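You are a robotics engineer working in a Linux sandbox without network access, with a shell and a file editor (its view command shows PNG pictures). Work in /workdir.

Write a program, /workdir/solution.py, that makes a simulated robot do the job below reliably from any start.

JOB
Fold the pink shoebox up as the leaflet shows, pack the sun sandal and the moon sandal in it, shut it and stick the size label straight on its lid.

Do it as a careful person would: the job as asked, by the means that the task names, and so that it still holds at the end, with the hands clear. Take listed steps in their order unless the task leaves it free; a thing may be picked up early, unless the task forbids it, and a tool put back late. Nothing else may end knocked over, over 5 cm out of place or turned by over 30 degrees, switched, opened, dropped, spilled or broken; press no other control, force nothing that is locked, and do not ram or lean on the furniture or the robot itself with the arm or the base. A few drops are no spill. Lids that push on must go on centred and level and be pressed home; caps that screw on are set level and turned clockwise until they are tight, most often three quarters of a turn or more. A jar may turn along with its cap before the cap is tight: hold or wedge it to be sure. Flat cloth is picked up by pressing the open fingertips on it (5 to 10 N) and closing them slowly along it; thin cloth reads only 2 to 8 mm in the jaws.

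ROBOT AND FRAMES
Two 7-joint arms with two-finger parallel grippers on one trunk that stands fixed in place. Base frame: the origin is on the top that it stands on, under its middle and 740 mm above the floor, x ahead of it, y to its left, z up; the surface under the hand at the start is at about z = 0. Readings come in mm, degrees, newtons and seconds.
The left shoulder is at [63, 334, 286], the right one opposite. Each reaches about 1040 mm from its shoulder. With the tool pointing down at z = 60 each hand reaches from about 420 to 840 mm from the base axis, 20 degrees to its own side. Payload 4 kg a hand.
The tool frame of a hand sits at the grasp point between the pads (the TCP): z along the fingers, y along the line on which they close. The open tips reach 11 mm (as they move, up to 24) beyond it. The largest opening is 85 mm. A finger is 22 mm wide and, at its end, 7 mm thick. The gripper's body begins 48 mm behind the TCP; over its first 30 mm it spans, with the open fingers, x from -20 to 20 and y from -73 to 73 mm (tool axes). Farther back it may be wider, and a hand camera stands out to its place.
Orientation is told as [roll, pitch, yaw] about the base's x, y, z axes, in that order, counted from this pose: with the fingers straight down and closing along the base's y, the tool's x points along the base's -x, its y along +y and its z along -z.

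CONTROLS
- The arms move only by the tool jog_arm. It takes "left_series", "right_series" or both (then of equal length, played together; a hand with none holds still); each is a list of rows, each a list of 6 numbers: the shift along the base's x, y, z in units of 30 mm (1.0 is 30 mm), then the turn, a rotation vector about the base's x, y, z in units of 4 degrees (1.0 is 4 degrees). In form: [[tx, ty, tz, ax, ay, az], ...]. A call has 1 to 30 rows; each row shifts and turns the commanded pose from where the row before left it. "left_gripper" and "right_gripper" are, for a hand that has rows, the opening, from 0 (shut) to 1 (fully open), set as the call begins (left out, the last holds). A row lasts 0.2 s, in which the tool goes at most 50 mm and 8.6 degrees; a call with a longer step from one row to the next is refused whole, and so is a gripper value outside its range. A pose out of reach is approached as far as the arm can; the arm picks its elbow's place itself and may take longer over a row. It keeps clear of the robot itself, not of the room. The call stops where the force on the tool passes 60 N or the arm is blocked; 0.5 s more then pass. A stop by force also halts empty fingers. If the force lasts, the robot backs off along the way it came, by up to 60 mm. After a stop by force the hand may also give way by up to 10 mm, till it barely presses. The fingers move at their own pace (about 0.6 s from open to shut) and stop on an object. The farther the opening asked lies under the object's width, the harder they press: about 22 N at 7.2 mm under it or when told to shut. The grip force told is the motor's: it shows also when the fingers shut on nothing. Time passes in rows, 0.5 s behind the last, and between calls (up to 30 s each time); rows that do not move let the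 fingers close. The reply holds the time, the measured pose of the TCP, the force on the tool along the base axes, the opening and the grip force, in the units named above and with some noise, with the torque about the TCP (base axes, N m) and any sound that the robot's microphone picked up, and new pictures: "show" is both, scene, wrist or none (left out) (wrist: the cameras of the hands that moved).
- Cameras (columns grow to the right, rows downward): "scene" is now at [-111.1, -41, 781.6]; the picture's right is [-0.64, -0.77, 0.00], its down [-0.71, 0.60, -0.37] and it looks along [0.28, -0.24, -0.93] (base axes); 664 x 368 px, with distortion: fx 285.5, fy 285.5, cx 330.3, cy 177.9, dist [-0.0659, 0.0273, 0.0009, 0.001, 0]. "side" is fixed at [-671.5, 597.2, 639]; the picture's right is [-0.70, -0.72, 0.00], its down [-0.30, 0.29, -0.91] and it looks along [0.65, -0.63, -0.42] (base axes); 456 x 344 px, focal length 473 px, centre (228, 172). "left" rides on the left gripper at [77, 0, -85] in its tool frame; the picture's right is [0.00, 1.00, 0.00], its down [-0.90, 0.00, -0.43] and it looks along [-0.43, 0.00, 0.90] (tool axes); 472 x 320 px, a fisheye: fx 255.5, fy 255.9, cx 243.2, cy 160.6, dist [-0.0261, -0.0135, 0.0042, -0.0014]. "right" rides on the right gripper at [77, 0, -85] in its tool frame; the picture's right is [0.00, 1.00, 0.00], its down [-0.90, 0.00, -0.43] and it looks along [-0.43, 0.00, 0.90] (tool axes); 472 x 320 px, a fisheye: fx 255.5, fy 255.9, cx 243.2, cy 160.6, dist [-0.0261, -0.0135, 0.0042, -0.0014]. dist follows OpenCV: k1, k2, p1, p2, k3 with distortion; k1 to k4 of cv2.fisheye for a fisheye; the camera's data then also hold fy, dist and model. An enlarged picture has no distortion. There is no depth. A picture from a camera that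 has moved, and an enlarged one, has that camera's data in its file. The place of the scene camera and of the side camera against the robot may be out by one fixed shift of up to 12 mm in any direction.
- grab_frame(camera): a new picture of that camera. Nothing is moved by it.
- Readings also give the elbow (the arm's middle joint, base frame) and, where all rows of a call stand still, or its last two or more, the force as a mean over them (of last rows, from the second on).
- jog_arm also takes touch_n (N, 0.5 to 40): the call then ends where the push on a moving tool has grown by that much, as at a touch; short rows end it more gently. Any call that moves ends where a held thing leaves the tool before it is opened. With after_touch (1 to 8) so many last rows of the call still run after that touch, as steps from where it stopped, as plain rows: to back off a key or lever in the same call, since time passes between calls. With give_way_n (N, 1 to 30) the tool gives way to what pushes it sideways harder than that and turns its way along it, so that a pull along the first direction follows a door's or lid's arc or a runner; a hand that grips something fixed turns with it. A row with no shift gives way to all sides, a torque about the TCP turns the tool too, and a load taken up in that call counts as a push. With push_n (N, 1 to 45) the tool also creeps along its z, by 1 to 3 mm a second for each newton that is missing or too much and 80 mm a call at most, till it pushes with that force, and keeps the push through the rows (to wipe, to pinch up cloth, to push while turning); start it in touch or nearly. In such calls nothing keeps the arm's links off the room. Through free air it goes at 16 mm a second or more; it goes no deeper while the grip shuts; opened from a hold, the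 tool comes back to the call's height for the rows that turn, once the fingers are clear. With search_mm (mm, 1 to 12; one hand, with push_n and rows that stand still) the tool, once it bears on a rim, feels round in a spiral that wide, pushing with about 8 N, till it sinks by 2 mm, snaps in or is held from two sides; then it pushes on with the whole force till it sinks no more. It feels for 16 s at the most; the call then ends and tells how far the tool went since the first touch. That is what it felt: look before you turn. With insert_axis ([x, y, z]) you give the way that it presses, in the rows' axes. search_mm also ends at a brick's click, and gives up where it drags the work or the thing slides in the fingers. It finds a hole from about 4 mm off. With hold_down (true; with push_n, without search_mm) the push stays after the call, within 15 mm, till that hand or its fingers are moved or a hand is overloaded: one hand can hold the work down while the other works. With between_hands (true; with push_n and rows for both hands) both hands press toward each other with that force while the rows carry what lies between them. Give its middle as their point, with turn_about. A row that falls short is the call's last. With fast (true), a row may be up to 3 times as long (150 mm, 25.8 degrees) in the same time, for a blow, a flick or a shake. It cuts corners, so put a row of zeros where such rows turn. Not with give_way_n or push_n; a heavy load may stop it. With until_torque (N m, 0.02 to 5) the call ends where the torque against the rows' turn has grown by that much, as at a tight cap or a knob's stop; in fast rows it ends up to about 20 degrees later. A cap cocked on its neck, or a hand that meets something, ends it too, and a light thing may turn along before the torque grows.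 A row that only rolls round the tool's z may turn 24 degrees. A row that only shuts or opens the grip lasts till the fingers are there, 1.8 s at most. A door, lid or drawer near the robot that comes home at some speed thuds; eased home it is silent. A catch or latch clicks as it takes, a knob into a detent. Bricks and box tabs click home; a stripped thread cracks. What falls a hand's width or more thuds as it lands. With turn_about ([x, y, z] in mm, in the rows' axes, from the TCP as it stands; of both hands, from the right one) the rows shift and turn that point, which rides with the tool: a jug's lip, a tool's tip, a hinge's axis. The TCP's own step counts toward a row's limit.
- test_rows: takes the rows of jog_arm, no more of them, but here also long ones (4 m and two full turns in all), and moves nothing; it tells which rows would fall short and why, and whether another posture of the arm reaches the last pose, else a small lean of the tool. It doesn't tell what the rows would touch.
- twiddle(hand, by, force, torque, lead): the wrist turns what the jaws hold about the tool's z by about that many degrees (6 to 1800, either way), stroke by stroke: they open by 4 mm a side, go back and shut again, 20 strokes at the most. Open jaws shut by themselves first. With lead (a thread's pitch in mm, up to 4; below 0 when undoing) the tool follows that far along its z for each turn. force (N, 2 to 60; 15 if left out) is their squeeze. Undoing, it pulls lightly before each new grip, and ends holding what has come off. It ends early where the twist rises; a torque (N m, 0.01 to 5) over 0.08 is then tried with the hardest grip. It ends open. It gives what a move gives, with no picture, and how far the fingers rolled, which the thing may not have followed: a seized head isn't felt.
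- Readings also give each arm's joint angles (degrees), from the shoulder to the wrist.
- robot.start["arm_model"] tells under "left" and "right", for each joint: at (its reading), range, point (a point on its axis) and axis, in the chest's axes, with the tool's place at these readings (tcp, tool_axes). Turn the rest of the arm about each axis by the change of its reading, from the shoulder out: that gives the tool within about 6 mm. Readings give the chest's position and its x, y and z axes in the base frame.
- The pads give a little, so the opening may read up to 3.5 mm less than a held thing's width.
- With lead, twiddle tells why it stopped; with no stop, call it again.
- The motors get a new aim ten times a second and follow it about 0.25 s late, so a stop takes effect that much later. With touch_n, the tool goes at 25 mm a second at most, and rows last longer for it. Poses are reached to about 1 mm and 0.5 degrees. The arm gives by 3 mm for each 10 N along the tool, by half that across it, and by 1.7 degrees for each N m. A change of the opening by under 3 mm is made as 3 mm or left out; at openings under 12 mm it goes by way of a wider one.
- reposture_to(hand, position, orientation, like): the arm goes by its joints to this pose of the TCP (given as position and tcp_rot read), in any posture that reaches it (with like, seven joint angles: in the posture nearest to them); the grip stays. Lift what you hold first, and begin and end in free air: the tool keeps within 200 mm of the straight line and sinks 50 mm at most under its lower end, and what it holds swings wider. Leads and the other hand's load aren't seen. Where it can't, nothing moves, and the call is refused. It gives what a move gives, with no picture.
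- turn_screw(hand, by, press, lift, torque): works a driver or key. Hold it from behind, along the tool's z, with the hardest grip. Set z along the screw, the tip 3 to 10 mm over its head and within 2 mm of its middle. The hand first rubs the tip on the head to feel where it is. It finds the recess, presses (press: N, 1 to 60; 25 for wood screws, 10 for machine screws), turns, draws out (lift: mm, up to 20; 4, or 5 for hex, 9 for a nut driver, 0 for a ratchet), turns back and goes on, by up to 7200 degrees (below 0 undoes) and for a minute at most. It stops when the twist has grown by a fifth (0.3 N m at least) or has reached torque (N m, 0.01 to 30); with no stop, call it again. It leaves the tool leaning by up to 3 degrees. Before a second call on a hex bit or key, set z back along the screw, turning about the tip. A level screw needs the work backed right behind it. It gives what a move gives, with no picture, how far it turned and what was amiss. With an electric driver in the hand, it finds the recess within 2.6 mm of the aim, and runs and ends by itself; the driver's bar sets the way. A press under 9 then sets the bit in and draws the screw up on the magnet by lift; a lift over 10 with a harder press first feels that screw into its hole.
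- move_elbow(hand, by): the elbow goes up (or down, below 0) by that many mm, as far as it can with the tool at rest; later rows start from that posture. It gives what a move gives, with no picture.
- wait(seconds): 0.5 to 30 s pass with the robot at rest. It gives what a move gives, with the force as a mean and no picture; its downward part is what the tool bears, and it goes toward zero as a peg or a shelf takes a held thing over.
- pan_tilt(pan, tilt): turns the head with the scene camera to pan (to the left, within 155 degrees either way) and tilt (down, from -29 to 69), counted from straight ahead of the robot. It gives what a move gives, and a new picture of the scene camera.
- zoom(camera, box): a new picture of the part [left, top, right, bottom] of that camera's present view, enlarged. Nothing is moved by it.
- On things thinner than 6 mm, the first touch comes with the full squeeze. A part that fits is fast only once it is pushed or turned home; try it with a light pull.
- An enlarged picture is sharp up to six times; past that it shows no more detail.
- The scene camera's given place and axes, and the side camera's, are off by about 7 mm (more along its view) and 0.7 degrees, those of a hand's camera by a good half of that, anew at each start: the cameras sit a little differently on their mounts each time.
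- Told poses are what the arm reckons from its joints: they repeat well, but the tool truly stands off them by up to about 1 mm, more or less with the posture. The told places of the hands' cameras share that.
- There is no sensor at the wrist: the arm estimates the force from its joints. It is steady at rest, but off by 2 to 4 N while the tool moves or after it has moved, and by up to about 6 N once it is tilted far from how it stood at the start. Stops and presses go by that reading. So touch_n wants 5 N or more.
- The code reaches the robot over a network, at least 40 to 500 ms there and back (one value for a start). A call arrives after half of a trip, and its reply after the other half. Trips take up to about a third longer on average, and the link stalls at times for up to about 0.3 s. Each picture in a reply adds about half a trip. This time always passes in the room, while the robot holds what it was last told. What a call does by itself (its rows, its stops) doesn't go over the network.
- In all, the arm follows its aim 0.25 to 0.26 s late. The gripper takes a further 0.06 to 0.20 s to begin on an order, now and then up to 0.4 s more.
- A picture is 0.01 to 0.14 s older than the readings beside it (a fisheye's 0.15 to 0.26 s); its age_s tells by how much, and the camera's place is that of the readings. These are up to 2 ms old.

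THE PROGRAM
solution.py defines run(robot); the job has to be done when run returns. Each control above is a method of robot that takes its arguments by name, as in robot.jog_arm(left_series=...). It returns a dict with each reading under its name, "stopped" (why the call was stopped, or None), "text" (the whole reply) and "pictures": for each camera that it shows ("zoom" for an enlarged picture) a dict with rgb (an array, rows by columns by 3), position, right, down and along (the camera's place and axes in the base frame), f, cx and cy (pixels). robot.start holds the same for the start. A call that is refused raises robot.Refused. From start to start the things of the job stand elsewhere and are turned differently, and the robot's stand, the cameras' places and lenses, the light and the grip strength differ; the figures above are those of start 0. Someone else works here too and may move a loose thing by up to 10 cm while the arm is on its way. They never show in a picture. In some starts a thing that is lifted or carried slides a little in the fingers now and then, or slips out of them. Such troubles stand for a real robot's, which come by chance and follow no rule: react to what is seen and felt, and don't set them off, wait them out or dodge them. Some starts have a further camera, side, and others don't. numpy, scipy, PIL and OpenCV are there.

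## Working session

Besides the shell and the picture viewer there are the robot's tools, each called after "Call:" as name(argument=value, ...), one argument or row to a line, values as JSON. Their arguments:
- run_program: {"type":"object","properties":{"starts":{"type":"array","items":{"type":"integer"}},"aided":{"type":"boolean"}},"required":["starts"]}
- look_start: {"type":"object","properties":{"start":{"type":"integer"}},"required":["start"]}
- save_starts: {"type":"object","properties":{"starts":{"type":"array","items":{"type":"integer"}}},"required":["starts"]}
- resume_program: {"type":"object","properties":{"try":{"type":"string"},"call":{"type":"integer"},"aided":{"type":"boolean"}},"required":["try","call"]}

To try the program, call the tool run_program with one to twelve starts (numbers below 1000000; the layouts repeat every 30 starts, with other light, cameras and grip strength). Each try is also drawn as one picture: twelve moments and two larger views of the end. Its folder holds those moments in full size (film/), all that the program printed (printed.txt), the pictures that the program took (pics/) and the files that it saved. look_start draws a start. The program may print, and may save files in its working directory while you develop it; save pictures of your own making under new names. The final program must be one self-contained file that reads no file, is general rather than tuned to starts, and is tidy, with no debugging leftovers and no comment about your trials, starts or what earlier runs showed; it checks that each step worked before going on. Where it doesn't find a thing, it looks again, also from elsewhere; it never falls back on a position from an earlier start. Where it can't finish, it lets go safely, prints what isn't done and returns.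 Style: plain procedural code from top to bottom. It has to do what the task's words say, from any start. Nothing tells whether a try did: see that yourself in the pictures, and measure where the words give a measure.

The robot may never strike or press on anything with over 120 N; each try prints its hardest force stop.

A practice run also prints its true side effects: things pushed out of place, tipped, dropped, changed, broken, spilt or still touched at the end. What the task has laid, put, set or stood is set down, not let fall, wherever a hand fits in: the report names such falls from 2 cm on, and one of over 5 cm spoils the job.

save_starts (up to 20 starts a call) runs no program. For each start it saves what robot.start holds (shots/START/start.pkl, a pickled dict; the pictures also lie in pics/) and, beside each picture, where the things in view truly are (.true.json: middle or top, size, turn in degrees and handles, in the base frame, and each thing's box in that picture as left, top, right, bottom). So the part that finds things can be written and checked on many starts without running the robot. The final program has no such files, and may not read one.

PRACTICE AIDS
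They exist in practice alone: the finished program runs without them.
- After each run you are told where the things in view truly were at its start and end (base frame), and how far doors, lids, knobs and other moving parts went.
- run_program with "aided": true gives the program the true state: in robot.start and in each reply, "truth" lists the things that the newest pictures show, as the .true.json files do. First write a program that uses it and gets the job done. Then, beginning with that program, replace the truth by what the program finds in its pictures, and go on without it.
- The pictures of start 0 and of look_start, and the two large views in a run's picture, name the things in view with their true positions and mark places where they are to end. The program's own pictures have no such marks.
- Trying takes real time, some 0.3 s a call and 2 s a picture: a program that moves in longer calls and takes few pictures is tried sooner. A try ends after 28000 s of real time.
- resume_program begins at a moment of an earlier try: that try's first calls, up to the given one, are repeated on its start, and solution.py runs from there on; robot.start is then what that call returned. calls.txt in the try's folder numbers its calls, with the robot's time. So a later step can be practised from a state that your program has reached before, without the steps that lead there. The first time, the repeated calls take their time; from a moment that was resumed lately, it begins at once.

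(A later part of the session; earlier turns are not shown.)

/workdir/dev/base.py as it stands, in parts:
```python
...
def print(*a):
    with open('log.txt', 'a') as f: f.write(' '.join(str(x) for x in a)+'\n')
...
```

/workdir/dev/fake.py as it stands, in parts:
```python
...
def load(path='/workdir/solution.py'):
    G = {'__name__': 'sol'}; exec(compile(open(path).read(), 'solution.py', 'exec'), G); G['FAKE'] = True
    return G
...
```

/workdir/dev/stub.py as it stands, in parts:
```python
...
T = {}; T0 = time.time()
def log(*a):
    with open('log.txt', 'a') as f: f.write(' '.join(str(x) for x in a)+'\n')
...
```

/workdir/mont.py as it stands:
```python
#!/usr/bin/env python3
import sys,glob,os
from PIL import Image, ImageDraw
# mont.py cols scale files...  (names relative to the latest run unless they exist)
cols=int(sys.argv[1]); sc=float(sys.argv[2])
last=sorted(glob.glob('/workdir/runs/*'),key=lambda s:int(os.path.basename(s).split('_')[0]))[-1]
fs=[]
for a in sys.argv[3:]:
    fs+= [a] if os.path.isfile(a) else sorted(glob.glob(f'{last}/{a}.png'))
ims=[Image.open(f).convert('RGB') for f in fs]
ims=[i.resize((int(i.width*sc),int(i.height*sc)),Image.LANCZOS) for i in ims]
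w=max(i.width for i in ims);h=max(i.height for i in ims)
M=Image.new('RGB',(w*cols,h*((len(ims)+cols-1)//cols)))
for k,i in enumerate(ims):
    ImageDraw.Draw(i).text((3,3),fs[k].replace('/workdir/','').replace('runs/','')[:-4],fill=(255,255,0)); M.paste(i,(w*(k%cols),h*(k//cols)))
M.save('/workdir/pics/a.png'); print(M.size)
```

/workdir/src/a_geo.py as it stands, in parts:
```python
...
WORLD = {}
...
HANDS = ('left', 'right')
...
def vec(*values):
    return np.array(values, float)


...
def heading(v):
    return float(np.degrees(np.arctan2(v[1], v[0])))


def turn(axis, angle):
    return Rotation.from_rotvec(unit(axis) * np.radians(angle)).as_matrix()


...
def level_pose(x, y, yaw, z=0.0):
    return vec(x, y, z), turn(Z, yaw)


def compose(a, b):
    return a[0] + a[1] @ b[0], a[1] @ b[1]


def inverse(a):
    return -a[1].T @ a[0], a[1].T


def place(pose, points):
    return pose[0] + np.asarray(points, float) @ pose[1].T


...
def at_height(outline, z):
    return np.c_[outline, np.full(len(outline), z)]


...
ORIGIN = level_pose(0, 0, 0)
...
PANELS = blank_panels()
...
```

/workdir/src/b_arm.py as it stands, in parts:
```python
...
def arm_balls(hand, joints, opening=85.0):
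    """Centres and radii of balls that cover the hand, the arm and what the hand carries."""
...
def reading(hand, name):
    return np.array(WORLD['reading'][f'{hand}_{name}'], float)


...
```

View /workdir/pics/a.png

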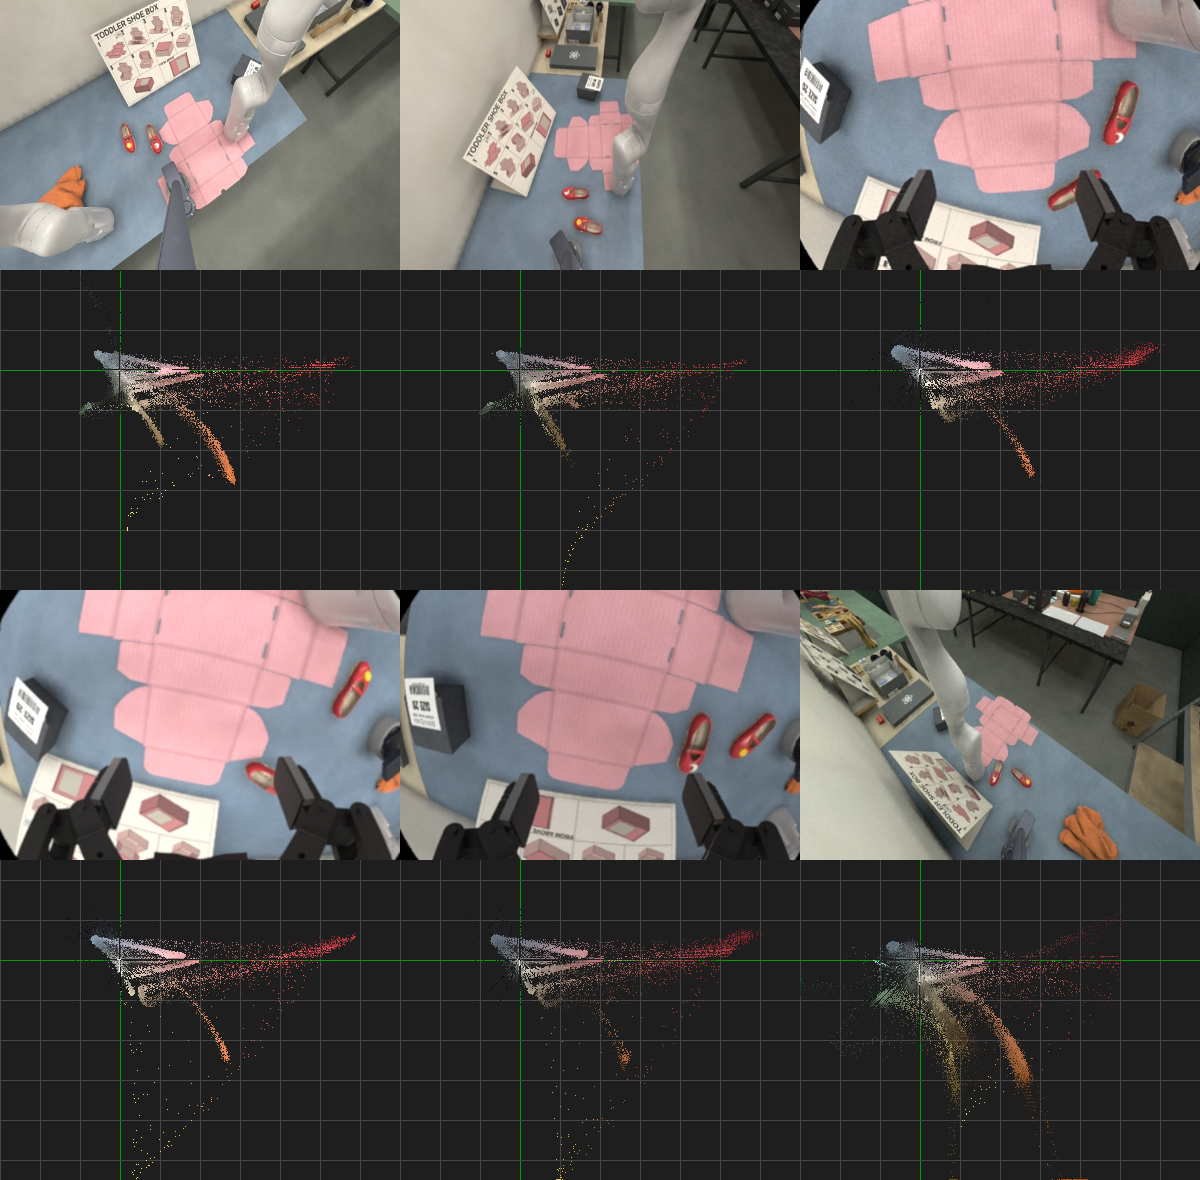

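```bash
cd /workdir && cat > src/c_see.py <<'E'
# ---------------------------------------------------------------- pictures

MAST_BALLS = np.array([(0, 0, 25, 62), (40, 0, 95, 45), (-20, 0, 95, 45), (-80, 0, 95, 45)]
                      + [(-5 - 0.21 * z, 0, 100 + z, 32) for z in range(30, 640, 30)], float)


def lens(picture, local):
    """Pixels of points that are given along the camera's right, down and line of sight."""
    x, y, z = np.moveaxis(local, -1, 0)
    radius, k = np.hypot(x, y) + 1e-9, picture.get('dist')
    angle = np.arctan2(radius, z)
    if picture.get('model') == 'fisheye':
        near = np.minimum(angle, 1.3) ** 2
        scale = angle * (1 + near * (k[0] + near * (k[1] + near * (k[2] + near * k[3])))) / radius
        x, y = x * scale, y * scale
    else:
        scale = np.tan(np.minimum(angle, 1.1)) / radius
        x, y = x * scale, y * scale
        if k is not None:
            r2 = x * x + y * y
            scale = 1 + r2 * (k[0] + r2 * (k[1] + r2 * k[4]))
            x, y = (x * scale + 2 * k[2] * x * y + k[3] * (r2 + 2 * x * x),
                    y * scale + k[2] * (r2 + 2 * y * y) + 2 * k[3] * x * y)
    return np.stack([picture['f'] * x + picture['cx'], picture.get('fy', picture['f']) * y + picture['cy']], -1)


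def project(picture, points):
    return lens(picture, (np.asarray(points, float) - picture['pose'][0]) @ picture['pose'][1])


def rays(picture, pixels):
    """The directions in which these pixels look."""
    matrix = np.array([(picture['f'], 0, picture['cx']), (0, picture.get('fy', picture['f']), picture['cy']), (0, 0, 1)])
    flat = np.asarray(pixels, float).reshape(-1, 1, 2)
    undistort = cv2.fisheye.undistortPoints if picture.get('model') == 'fisheye' else cv2.undistortPoints
    flat = undistort(flat, matrix, np.array(picture.get('dist') or [0] * 4, float))[:, 0]
    local = at_height(flat, 1)
    return ((local / np.linalg.norm(local, axis=1)[:, None]) @ picture['pose'][1].T).reshape(np.shape(pixels)[:-1] + (3,))


def pick(image, pixels):
    """The image's values at any array of pixels, zero outside it."""
    flat = np.clip(pixels, -9, 2000).reshape(-1, 2).astype(np.float32)
    rows = np.resize(flat, (len(flat) // 512 + 1, 512, 2))
    values = cv2.remap(image.astype(np.float32, copy=False), rows, None, cv2.INTER_LINEAR)
    return values.reshape((-1,) + image.shape[2:])[:len(flat)].reshape(pixels.shape[:-1] + image.shape[2:])


def unhidden(picture):
    """Which pixels look past the robot itself."""
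    height, width = picture['rgb'].shape[:2]
    sights = rays(picture, np.stack(np.meshgrid(np.arange(1.5, width, 4), np.arange(1.5, height, 4)), -1))
    balls = [arm_balls(hand, reading(hand, 'joint angles'), float(reading(hand, 'opening'))) for hand in HANDS]
    centres = np.vstack([centres for centres, _ in balls] + [MAST_BALLS[:, :3]]) - picture['pose'][0]
    radii = np.concatenate([1.2 * radii + 2 for _, radii in balls] + [MAST_BALLS[:, 3]])
    squares = np.sum(centres ** 2, 1) - radii ** 2
    clear = np.all(sights @ centres[squares > 0].T < np.sqrt(squares[squares > 0]), -1)
    clear &= sights @ picture['pose'][1][:, 2] > 0.55
    return cv2.resize(clear.astype(np.float32), (width, height)) > 0.9


def developed(picture, camera):
    """A picture with its camera's pose and what its pixels show by their colour."""
    axes = np.c_[picture['right'], picture['down'], picture['along']]
    picture = {**picture, 'camera': camera, 'told': (np.array(picture['position'], float), axes)}
    picture['pose'] = mounted(picture, WORLD['mounts'][camera])
    smooth = cv2.GaussianBlur(picture['rgb'].astype(np.float32), (0, 0), 0.7) + 4
    red, blue = np.log(smooth[..., 0] / smooth[..., 1]), np.log(smooth[..., 2] / smooth[..., 1])
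    light, clear = smooth.mean(-1), unhidden(picture)
    cool = cv2.GaussianBlur(blue - red, (0, 0), 1)
    bluish = clear & (cool > 0.08) & (light > 60) & (blue > 0)
    if camera not in WORLD['tints'] and bluish.mean() > 0.08:
        WORLD['tints'][camera] = np.median(red[bluish]) + 0.1, np.median(blue[bluish]) - 0.09
    cast = WORLD['tints'].get(camera, (0, 0))
    red, blue, cool = red - cast[0], blue - cast[1], cool + cast[0] - cast[1]
    picture.update(clear=clear, light=light, redness=red, blueness=blue,
                   table=clear & (cool > 0.11) & (blue > 0.03) & (light > 45),
                   pink=clear & (red > 0.15) & (red < 0.6) & (blue > -0.09) & (light > 45),
                   red=clear & (red > 0.62) & (blue > -0.25) & (light > 25))
    return picture


def mounted(picture, mount):
    """The camera's pose if it sits on its mount by this shift and turn off the told one."""
    return compose(picture['told'], (mount[:3], Rotation.from_rotvec(np.radians(mount[3:])).as_matrix()))


# ---------------------------------------------------------------- the room

CELL = 5.0
GRID = np.stack(np.meshgrid(np.arange(-900, 1300, CELL), np.arange(-1400, 1400, CELL), [0], indexing='ij'), -1)[:, :, 0]


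def cell_of(points):
    """Where points lie in a chart of the table top, as column and row."""
    return ((np.asarray(points)[..., :2] - GRID[0, 0, :2]) / CELL)[..., ::-1]


def chart(pictures, name, height=0.0):
    """For each spot at some height, the sum over the pictures of what they show there."""
    return sum(pick(picture[name] * picture['clear'], project(picture, GRID + height * Z)) for picture in pictures)
E
cat > dev/off.py <<'E'
# offline helpers: exec(open('dev/off.py').read())
import pickle,sys,time,glob,json
from PIL import Image
for f_ in ('a_geo','b_arm','c_see'): exec(compile(open(f'/workdir/src/{f_}.py').read(),f_,'exec'))
np.set_printoptions(precision=1,suppress=True,linewidth=200)
def fresh():
    WORLD.clear(); WORLD.update(load={h: np.zeros((0, 4)) for h in HANDS}, solids={}, random=np.random.default_rng(0), folds={n: 0. for n in PANELS}, mounts={c:np.zeros(6) for c in ('scene',)+HANDS}, tints={}, clicks=0)
def cam_of(s): return s['kind'].split()[-1] if s['kind'].split()[-1] in HANDS else 'scene'
def dev(s):
    WORLD['reading']=s['reading']; return developed(s,cam_of(s))
def data(n): return pickle.load(open(f'/workdir/data/{n}.pkl','rb'))
def tpose(t,z=0): return level_pose(*t['centre'][:2],t['yaw'],z)
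def sheet(tiles,cols,name='a',scale=1):
    h=max(t.shape[0] for t in tiles); w=max(t.shape[1] for t in tiles); M=np.zeros((h*((len(tiles)+cols-1)//cols),w*cols,3),np.uint8)
    for i,t in enumerate(tiles): M[h*(i//cols):h*(i//cols)+t.shape[0],w*(i%cols):w*(i%cols)+t.shape[1]]=t
    if scale!=1: M=cv2.resize(M,None,fx=scale,fy=scale,interpolation=cv2.INTER_AREA)
    Image.fromarray(M).save(f'/workdir/pics/{name}.png'); print(M.shape)
E
cat > dev/t1.py <<'E'
exec(open('dev/off.py').read())
tiles=[]
for n in map(int,sys.argv[1:]):
    fresh(); S=data(n); t=time.time(); P=[dev(s) for s in S[1:4]+[S[0],S[4]]]; t1=time.time()
    c=chart(P,'clear'); rgb=sum(pick(p['rgb']*p['clear'][...,None],project(p,GRID)) for p in P)/np.maximum(c,1e-3)[...,None]
    im=rgb.astype(np.uint8); im[chart(P,'table')>0.5]=(0,90,200); im[chart(P,'pink')>0.5*c+.01]=(255,0,255); im[chart(P,'red')>0.5]=(255,0,0)
    tiles.append(np.ascontiguousarray(im[::-1,::-1])); cv2.putText(tiles[-1],str(n),(5,20),0,.7,(255,255,0),2); print(t1-t,time.time()-t1,WORLD['tints'])
sheet(tiles,3,scale=0.8)
E
python3 dev/t1.py 0 2 1 5 19 9
```

```text
Traceback (most recent call last):
  File "/workdir/dev/t1.py", line 4, in <module>
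    fresh(); S=data(n); t=time.time(); P=[dev(s) for s in S[1:4]+[S[0],S[4]]]; t1=time.time()
                                          ~~~^^^
  File "<string>", line 10, in dev
  File "c_see", line 69, in developed
  File "c_see", line 52, in unhidden
  File "c_see", line 36, in rays
ValueError: The truth value of an array with more than one element is ambiguous. Use a.any() or a.all()
```

```bash
cd /workdir && python3 - <<'E'
import pickle
S=pickle.load(open('data/0.pkl','rb'))
for i in (0,11,16): print({k:(v if k in('dist','model','f','fy','cx','cy','kind','age_s') else '') for k,v in S[i].items()})
E
sed -i "s/np.array(picture.get('dist') or \[0\] \* 4, float)/np.array(picture.get('dist', [0] * 4), float)/" src/c_see.py; python3 dev/t1.py 0 2 1 5 19 9
```

```text
{'position': '', 'right': '', 'down': '', 'along': '', 'f': 285.5, 'cx': 330.3, 'cy': 177.9, 'fy': 285.5, 'dist': array([-0.0659,  0.0273,  0.0009,  0.001 ,  0.    ]), 'model': 'radial', 'age_s': 0.048, 'rgb': '', 'kind': 'survey0', 'reading': '', 'truth': ''}
{'position': '', 'right': '', 'down': '', 'along': '', 'f': 496.9, 'cx': 335.5, 'cy': 151.9, 'age_s': 0.037, 'rgb': '', 'kind': 'zoom blank', 'reading': '', 'truth': ''}
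{'position': '', 'right': '', 'down': '', 'along': '', 'f': 255.5, 'cx': 243.2, 'cy': 160.6, 'fy': 255.9, 'dist': array([-0.0261, -0.0135,  0.0042, -0.0014]), 'model': 'fisheye', 'age_s': 0.256, 'rgb': '', 'kind': 'blank left', 'reading': '', 'truth': ''}
0.08993792533874512 0.3846101760864258 {'scene': (np.float32(-0.003058143), np.float32(-0.0159574))}
0.05681800842285156 0.22658252716064453 {'scene': (np.float32(-0.031073593), np.float32(0.029853426))}
0.04875445365905762 0.25267887115478516 {'scene': (np.float32(0.0074507818), np.float32(-0.012982748))}
0.0500636100769043 0.23591017723083496 {'scene': (np.float32(-0.019028276), np.float32(0.0221297))}
0.04753923416137695 0.22613978385925293 {'scene': (np.float32(-0.0306608), np.float32(-0.030466978))}
0.04840421676635742 0.22983765602111816 {'scene': (np.float32(0.0053653345), np.float32(-0.021275006))}
(704, 1344, 3)
```

View /workdir/pics/a.png

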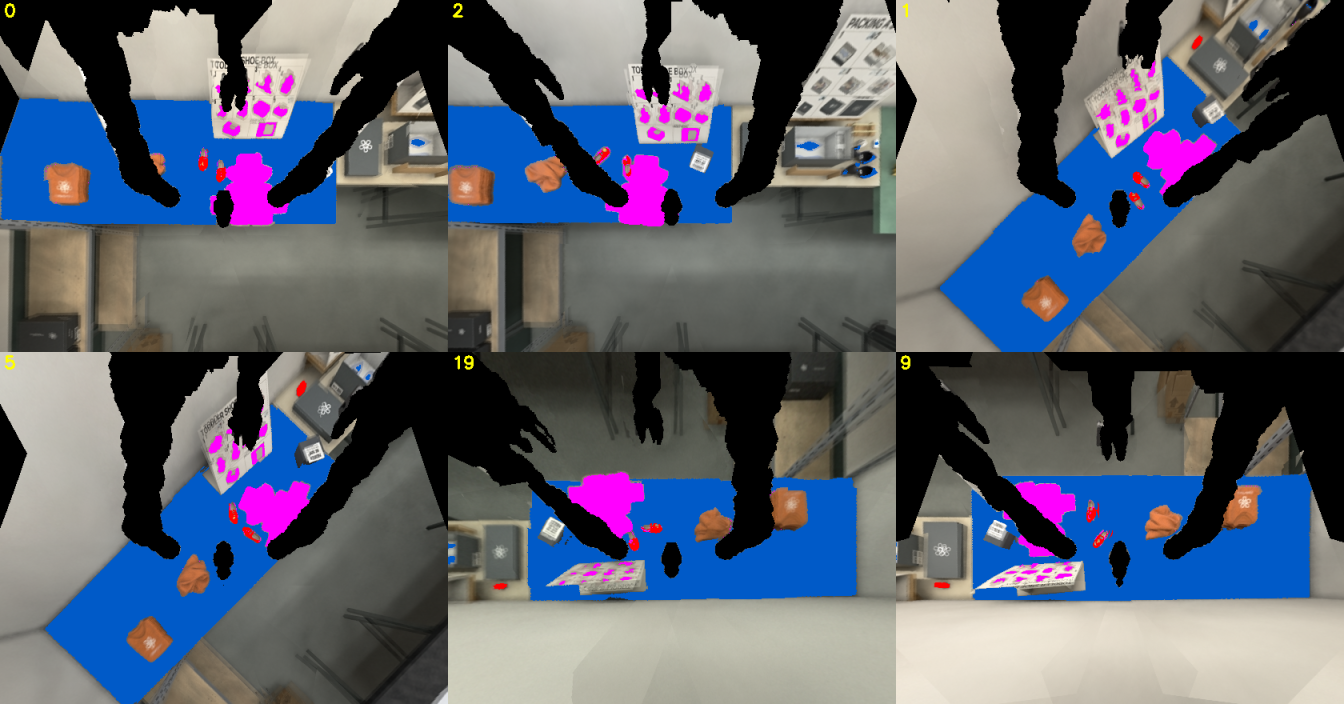

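```bash
cd /workdir && cat >> src/c_see.py <<'E'


def blobs(mask, least):
    """The connected parts of a mask that have at least so many cells, the largest first."""
    labels, _ = ndimage.label(mask)
    sizes = np.bincount(labels.ravel())[1:]
    return [labels == i + 1 for i in np.argsort(-sizes) if sizes[i] >= least]


def disc(radius):
    return cv2.getStructuringElement(cv2.MORPH_ELLIPSE, (2 * radius + 1,) * 2)


def opened(mask, radius):
    return cv2.morphologyEx(mask.astype(np.uint8), cv2.MORPH_OPEN, disc(radius)) > 0


def grown(mask, radius):
    return cv2.dilate(mask.astype(np.uint8), disc(radius)) > 0


def best_stretch(places, gains):
    """The interval of places over which the gains add up to the most."""
    sums = np.r_[0, np.cumsum(np.bincount(((places - places.min()) / CELL).astype(int), gains))]
    end = np.argmax(sums - np.minimum.accumulate(sums))
    return places.min() + CELL * np.array([np.argmin(sums[:end + 1]), end])


def find_table(top, seen):
    """The table's middle, with x along its length, and its half sizes."""
    cells = GRID[np.any(blobs(opened(top, 3), 1500), 0)]
    _, sizes, yaw = cv2.minAreaRect(cells[:, :2].astype(np.float32))
    axes = turn(Z, yaw + 90 * (sizes[0] < sizes[1]))
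    local, gains = GRID @ axes, np.where(top, 1, -0.3 * seen)
    inside = np.ones(top.shape, bool)
    spans = [np.percentile(cells @ axes[:, 0], (0, 100)), None]
    for i in (1, 0, 1):
        inside = (local[..., 1 - i] > spans[1 - i][0]) & (local[..., 1 - i] < spans[1 - i][1])
        spans[i] = best_stretch(local[inside, i], gains[inside])
    return (axes @ vec(*np.mean(spans, 1), 0), axes), np.diff(spans)[:, 0] / 2
E
cat > dev/t1.py <<'E'
exec(open('dev/off.py').read())
for n in range(30):
    fresh(); S=data(n); P=[dev(s) for s in S[1:4]]; T=S[-1]['truth']
    tb,half=find_table(chart(P,'table')>.5,chart(P,'clear')>.5)
    if (tpose(T['pink shoebox'])[0]-tb[0])@tb[1][:,0]<0: tb=(tb[0],tb[1]@turn(Z,180))
    org=compose(tb,level_pose(half[0],half[1],0))
    def f(p): q=compose(inverse(org),p); return f"({q[0][0]:5.0f},{q[0][1]:4.0f},{heading(q[1][:,0]):4.0f})"
    print(f'{n:2}',(2*half).round(),'rob',f(ORIGIN),*[k[:4]+f(tpose(T[k])) for k in ('pink shoebox','size label','sun sandal','moon sandal','leaflet') if k in T])
E
python3 dev/t1.py
```

```text
 0 [2085.  770.] rob ( -696,-670,  90) pink( -537,-653,   0) size( -156,-473,  31) sun ( -819,-385, 177) moon( -709,-451, 178) leaf( -554,-159,   1)
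 1 [2035.  745.] rob ( -880,-457,  45) pink( -406,-604,   8) size( -131,-482, -10) sun ( -774,-516,  -8) moon( -667,-445,   2) leaf( -479,-149,  -6)
 2 [1770.  735.] rob ( -370,-635,  90) pink( -547,-616,  -5) size( -210,-389, -22) sun ( -803,-316, -43) moon( -644,-378,   5) leaf( -361,-136,   0)
 3 [1995.  745.] rob ( -890,-260, -90) pink( -400,-566,  83) size( -167,-559,  11) sun ( -835,-592,-109) moon( -745,-298,-103)
 4 [1990.  760.] rob ( -590,-670,  90) pink( -429,-626,  -7) size( -242,-401, -10) sun ( -799,-452, 157) moon( -667,-432, -14) leaf( -531,-173,  -1)
 5 [1995.  740.] rob ( -916,-492,  45) pink( -442,-584,  21) size( -127,-438, -26) sun ( -667,-329, 144) moon( -685,-508,   5) leaf( -424,-120,  -3)
 6 [2020.  740.] rob ( -920,-498,  45) pink( -463,-582, -13) size( -198,-474, -25) sun ( -785,-398, -45) moon( -662,-377,  -7) leaf( -454,-154,  -4)
 7 [2035.  745.] rob ( -637,-601,  90) pink( -480,-578,  -0) size( -212,-375,  -6) sun ( -795,-398, -39) moon( -663,-365,  16) leaf( -391,-151,  -2)
 8 [2030.  740.] rob ( -935,-497,  45) pink( -497,-593,   2) size( -202,-395, -26) sun ( -774,-558, 164) moon( -681,-333,  67) leaf( -387,-155,  -0)
 9 [2110.  765.] rob ( -921,-238, -90) pink( -442,-566,   3) size( -250,-393, -24) sun ( -824,-355, -37) moon( -767,-522,  -5)
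10 [2060.  745.] rob ( -938,-503,  43) pink( -446,-533, -28) size( -124,-500,  23) sun ( -687,-443,  53) moon( -756,-294, 171) leaf( -412,-135,  -2)
11 [2020.  745.] rob ( -981,-442,  45) pink( -508,-601, -17) size( -125,-486,  24) sun ( -804,-411, 112) moon( -667,-349, -23) leaf( -385,-137,   5)
12 [2010.  735.] rob ( -920,-492,  45) pink( -453,-572,   2) size( -143,-393,   8) sun ( -763,-460, -26) moon( -641,-407,   9) leaf( -472,-138,   7)
13 [2005.  730.] rob ( -916,-492,  45) pink( -453,-639,   7) size( -198,-460, -23) sun ( -788,-415,  42) moon( -630,-377,  -3) leaf( -525,-122,  -3)
14 [2010.  740.] rob ( -673,-642,  90) pink( -506,-620,  11) size( -168,-401, -25) sun ( -884,-462, -12) moon( -690,-379,  89) leaf( -476,-149,  10)
15 [2005.  760.] rob ( -941,-497,  45) pink( -449,-631, -19) size( -149,-499,  24) sun ( -783,-400, 177) moon( -661,-389,   8) leaf( -560,-161,  13)
16 [1745.  750.] rob ( -380,-655,  90) pink( -537,-616,  -9) size( -165,-416,  -5) sun ( -871,-435,-167) moon( -660,-373, 152) leaf( -347,-139,  -1)
17 [2015.  755.] rob ( -924,-508,  44) pink( -418,-635, -18) size( -166,-390,  14) sun ( -788,-485,-106) moon( -624,-344, -24) leaf( -463,-150,  -5)
18 [2020.  740.] rob ( -920,-492,  45) pink( -435,-543, -12) size( -149,-371,  32) sun ( -770,-455,  30) moon( -626,-327, 162) leaf( -379,-122,   3)
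19 [2030.  755.] rob ( -897,-250, -90) pink( -510,-656,   3) size( -223,-418, -29) sun ( -785,-440,  92) moon( -666,-372,  13)
20 [2070.  750.] rob (-1008,-242, -91) pink( -600,-591,  31) size( -178,-429, -16) sun ( -761,-436,  87) moon( -876,-491, 175)
21 [2055.  750.] rob ( -991,-457,  45) pink( -436,-621,  22) size( -226,-401,  -1) sun ( -750,-385,   9) moon( -642,-373, -18) leaf( -484,-123,   0)
22 [1780.  760.] rob ( -382,-664,  89) pink( -548,-601, -10) size( -178,-418,   0) sun ( -827,-409, -71) moon( -645,-409, -23) leaf( -540,-155,   0)
23 [2020.  755.] rob ( -986,-457,  45) pink( -522,-577, -23) size( -197,-419,  19) sun ( -809,-468,  96) moon( -655,-387,  -4) leaf( -453,-124,   1)
24 [2025.  735.] rob ( -925,-492,  45) pink( -440,-569, -30) size( -188,-425, -34) sun ( -768,-391,-170) moon( -653,-381,  -3) leaf( -451,-133,  -5)
25 [2000.  740.] rob ( -866,-442,  45) pink( -401,-562, -15) size( -101,-502,  16) sun ( -758,-378, -17) moon( -630,-372,   2) leaf( -539,-115,  -1)
26 [2025.  760.] rob (-1001,-457,  45) pink( -455,-565,   9) size( -170,-415,   3) sun ( -839,-500,  83) moon( -675,-364,  -1) leaf( -358,-148,   5)
27 [2020.  745.] rob ( -925,-497,  45) pink( -445,-590,  -5) size( -147,-484,  32) sun ( -762,-384, 177) moon( -640,-429,  -6) leaf( -367,-149,  -3)
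28 [2030.  745.] rob ( -986,-447,  45) pink( -510,-562,  -1) size( -130,-475,  13) sun ( -853,-429,-105) moon( -687,-371,  18) leaf( -542,-153,   3)
29 [2030.  770.] rob ( -951,-512,  45) pink( -479,-555,  -6) size( -172,-442,   8) sun ( -804,-504,  13) moon( -663,-401,   5) leaf( -479,-144,  -5)
```

```bash
cd /workdir && cat > dev/t2.py <<'E'
exec(open('dev/off.py').read())
tiles=[]
g=np.stack(np.meshgrid(np.arange(-110,110,1.),np.arange(110,-110,-1.),[0]),-1)[:,:,0]
for kind,z in (('size label',75.5),('sun sandal',14),('moon sandal',14)):
  for n in (0,1,2,5,10,16):
    fresh(); S=data(n); s=[s for s in S if s['kind'].startswith(kind)][0]; p=dev(s); t=s['truth'][kind]
    rgb=p['rgb'].copy(); rgb[~p['clear']]//=3
    tiles.append(pick(rgb,project(p,place(tpose(t,z),g))).astype(np.uint8))
sheet(tiles,6)
E
python3 dev/t2.py
```

```text
(660, 1320, 3)
```

View /workdir/pics/a.png

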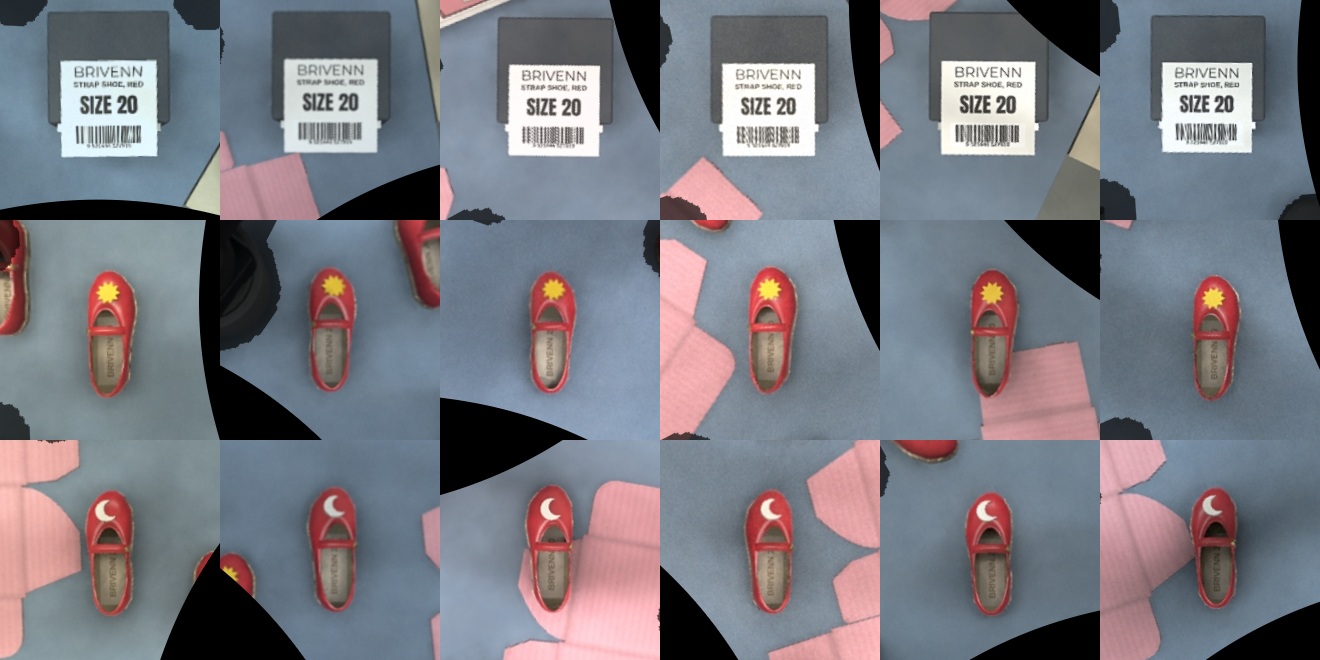

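```bash
cd /workdir && ls runs/034_start3/pics runs/035_start3/pics runs/041_start3/pics runs/045_start3/pics runs/043_start3/pics | grep png | tr '\n' ' '
```

```text
076_scene.png 092_scene.png 099_scene.png 101_scene.png 104_scene.png 106_scene.png 108_scene.png 112_scene.png 114_scene.png 116_scene.png 118_scene.png 120_scene.png 134_scene.png 143_scene.png 144_scene.png 159_scene.png 173_scene.png 187_scene.png 201_scene.png 220_scene.png 207_scene.png 225_scene.png 229_scene.png 231_scene.png 233_scene.png 235_scene.png 237_scene.png 239_scene.png 241_scene.png 243_scene.png 245_scene.png 248_scene.png 251_scene.png 254_scene.png 256_scene.png 258_scene.png 261_scene.png 262_scene.png 263_zoom.png 288_scene.png 301_left.png 303_left.png 307_left.png 309_left.png 312_scene.png 313_scene.png 314_zoom.png 317_zoom.png 329_right.png 332_scene.png 333_left.png 334_right.png 344_right.png 347_scene.png 348_left.png 349_right.png 350_scene.png 351_zoom.png 355_scene.png 356_left.png 358_scene.png 359_left.png 361_scene.png 362_right.png 365_scene.png 366_right.png 368_scene.png 369_right.png 372_scene.png 373_left.png 374_right.png 379_scene.png 380_right.png 382_scene.png 383_right.png 385_scene.png 386_left.png 389_scene.png 390_left.png 392_scene.png 393_left.png 396_scene.png 397_left.png 398_right.png 399_scene.png 400_zoom.png 403_scene.png 404_right.png 406_scene.png 407_right.png 409_scene.png 410_right.png 412_scene.png 413_right.png 415_scene.png 416_right.png 418_scene.png 419_right.png 421_scene.png 422_right.png 424_scene.png 425_right.png 427_scene.png 428_right.png 430_scene.png 431_right.png 433_scene.png 434_right.png 435_scene.png 436_left.png 437_right.png 438_scene.png 439_zoom.png 398_zoom.png 403_scene.png 404_right.png 406_scene.png 407_right.png 409_scene.png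 410_left.png 412_scene.png 413_left.png 415_scene.png 416_left.png 418_scene.png 419_left.png 421_scene.png 422_left.png 424_scene.png 425_left.png 427_scene.png 428_left.png 430_scene.png 431_right.png 432_scene.png 433_scene.png 434_zoom.png 438_scene.png 439_right.png 442_scene.png 443_right.png 445_scene.png 446_right.png 447_scene.png 449_scene.png 450_zoom.png 
```

```bash
cd /workdir && ./mont.py 3 0.72 runs/035_start3/pics/220_scene.png runs/035_start3/pics/263_zoom.png runs/041_start3/pics/314_zoom.png runs/041_start3/pics/301_left.png runs/043_start3/pics/333_left.png runs/043_start3/pics/334_right.png runs/043_start3/pics/373_left.png runs/043_start3/pics/374_right.png runs/043_start3/pics/400_zoom.png runs/045_start3/pics/407_right.png runs/045_start3/pics/428_left.png runs/045_start3/pics/450_zoom.png
```

```text
(1434, 1064)
```

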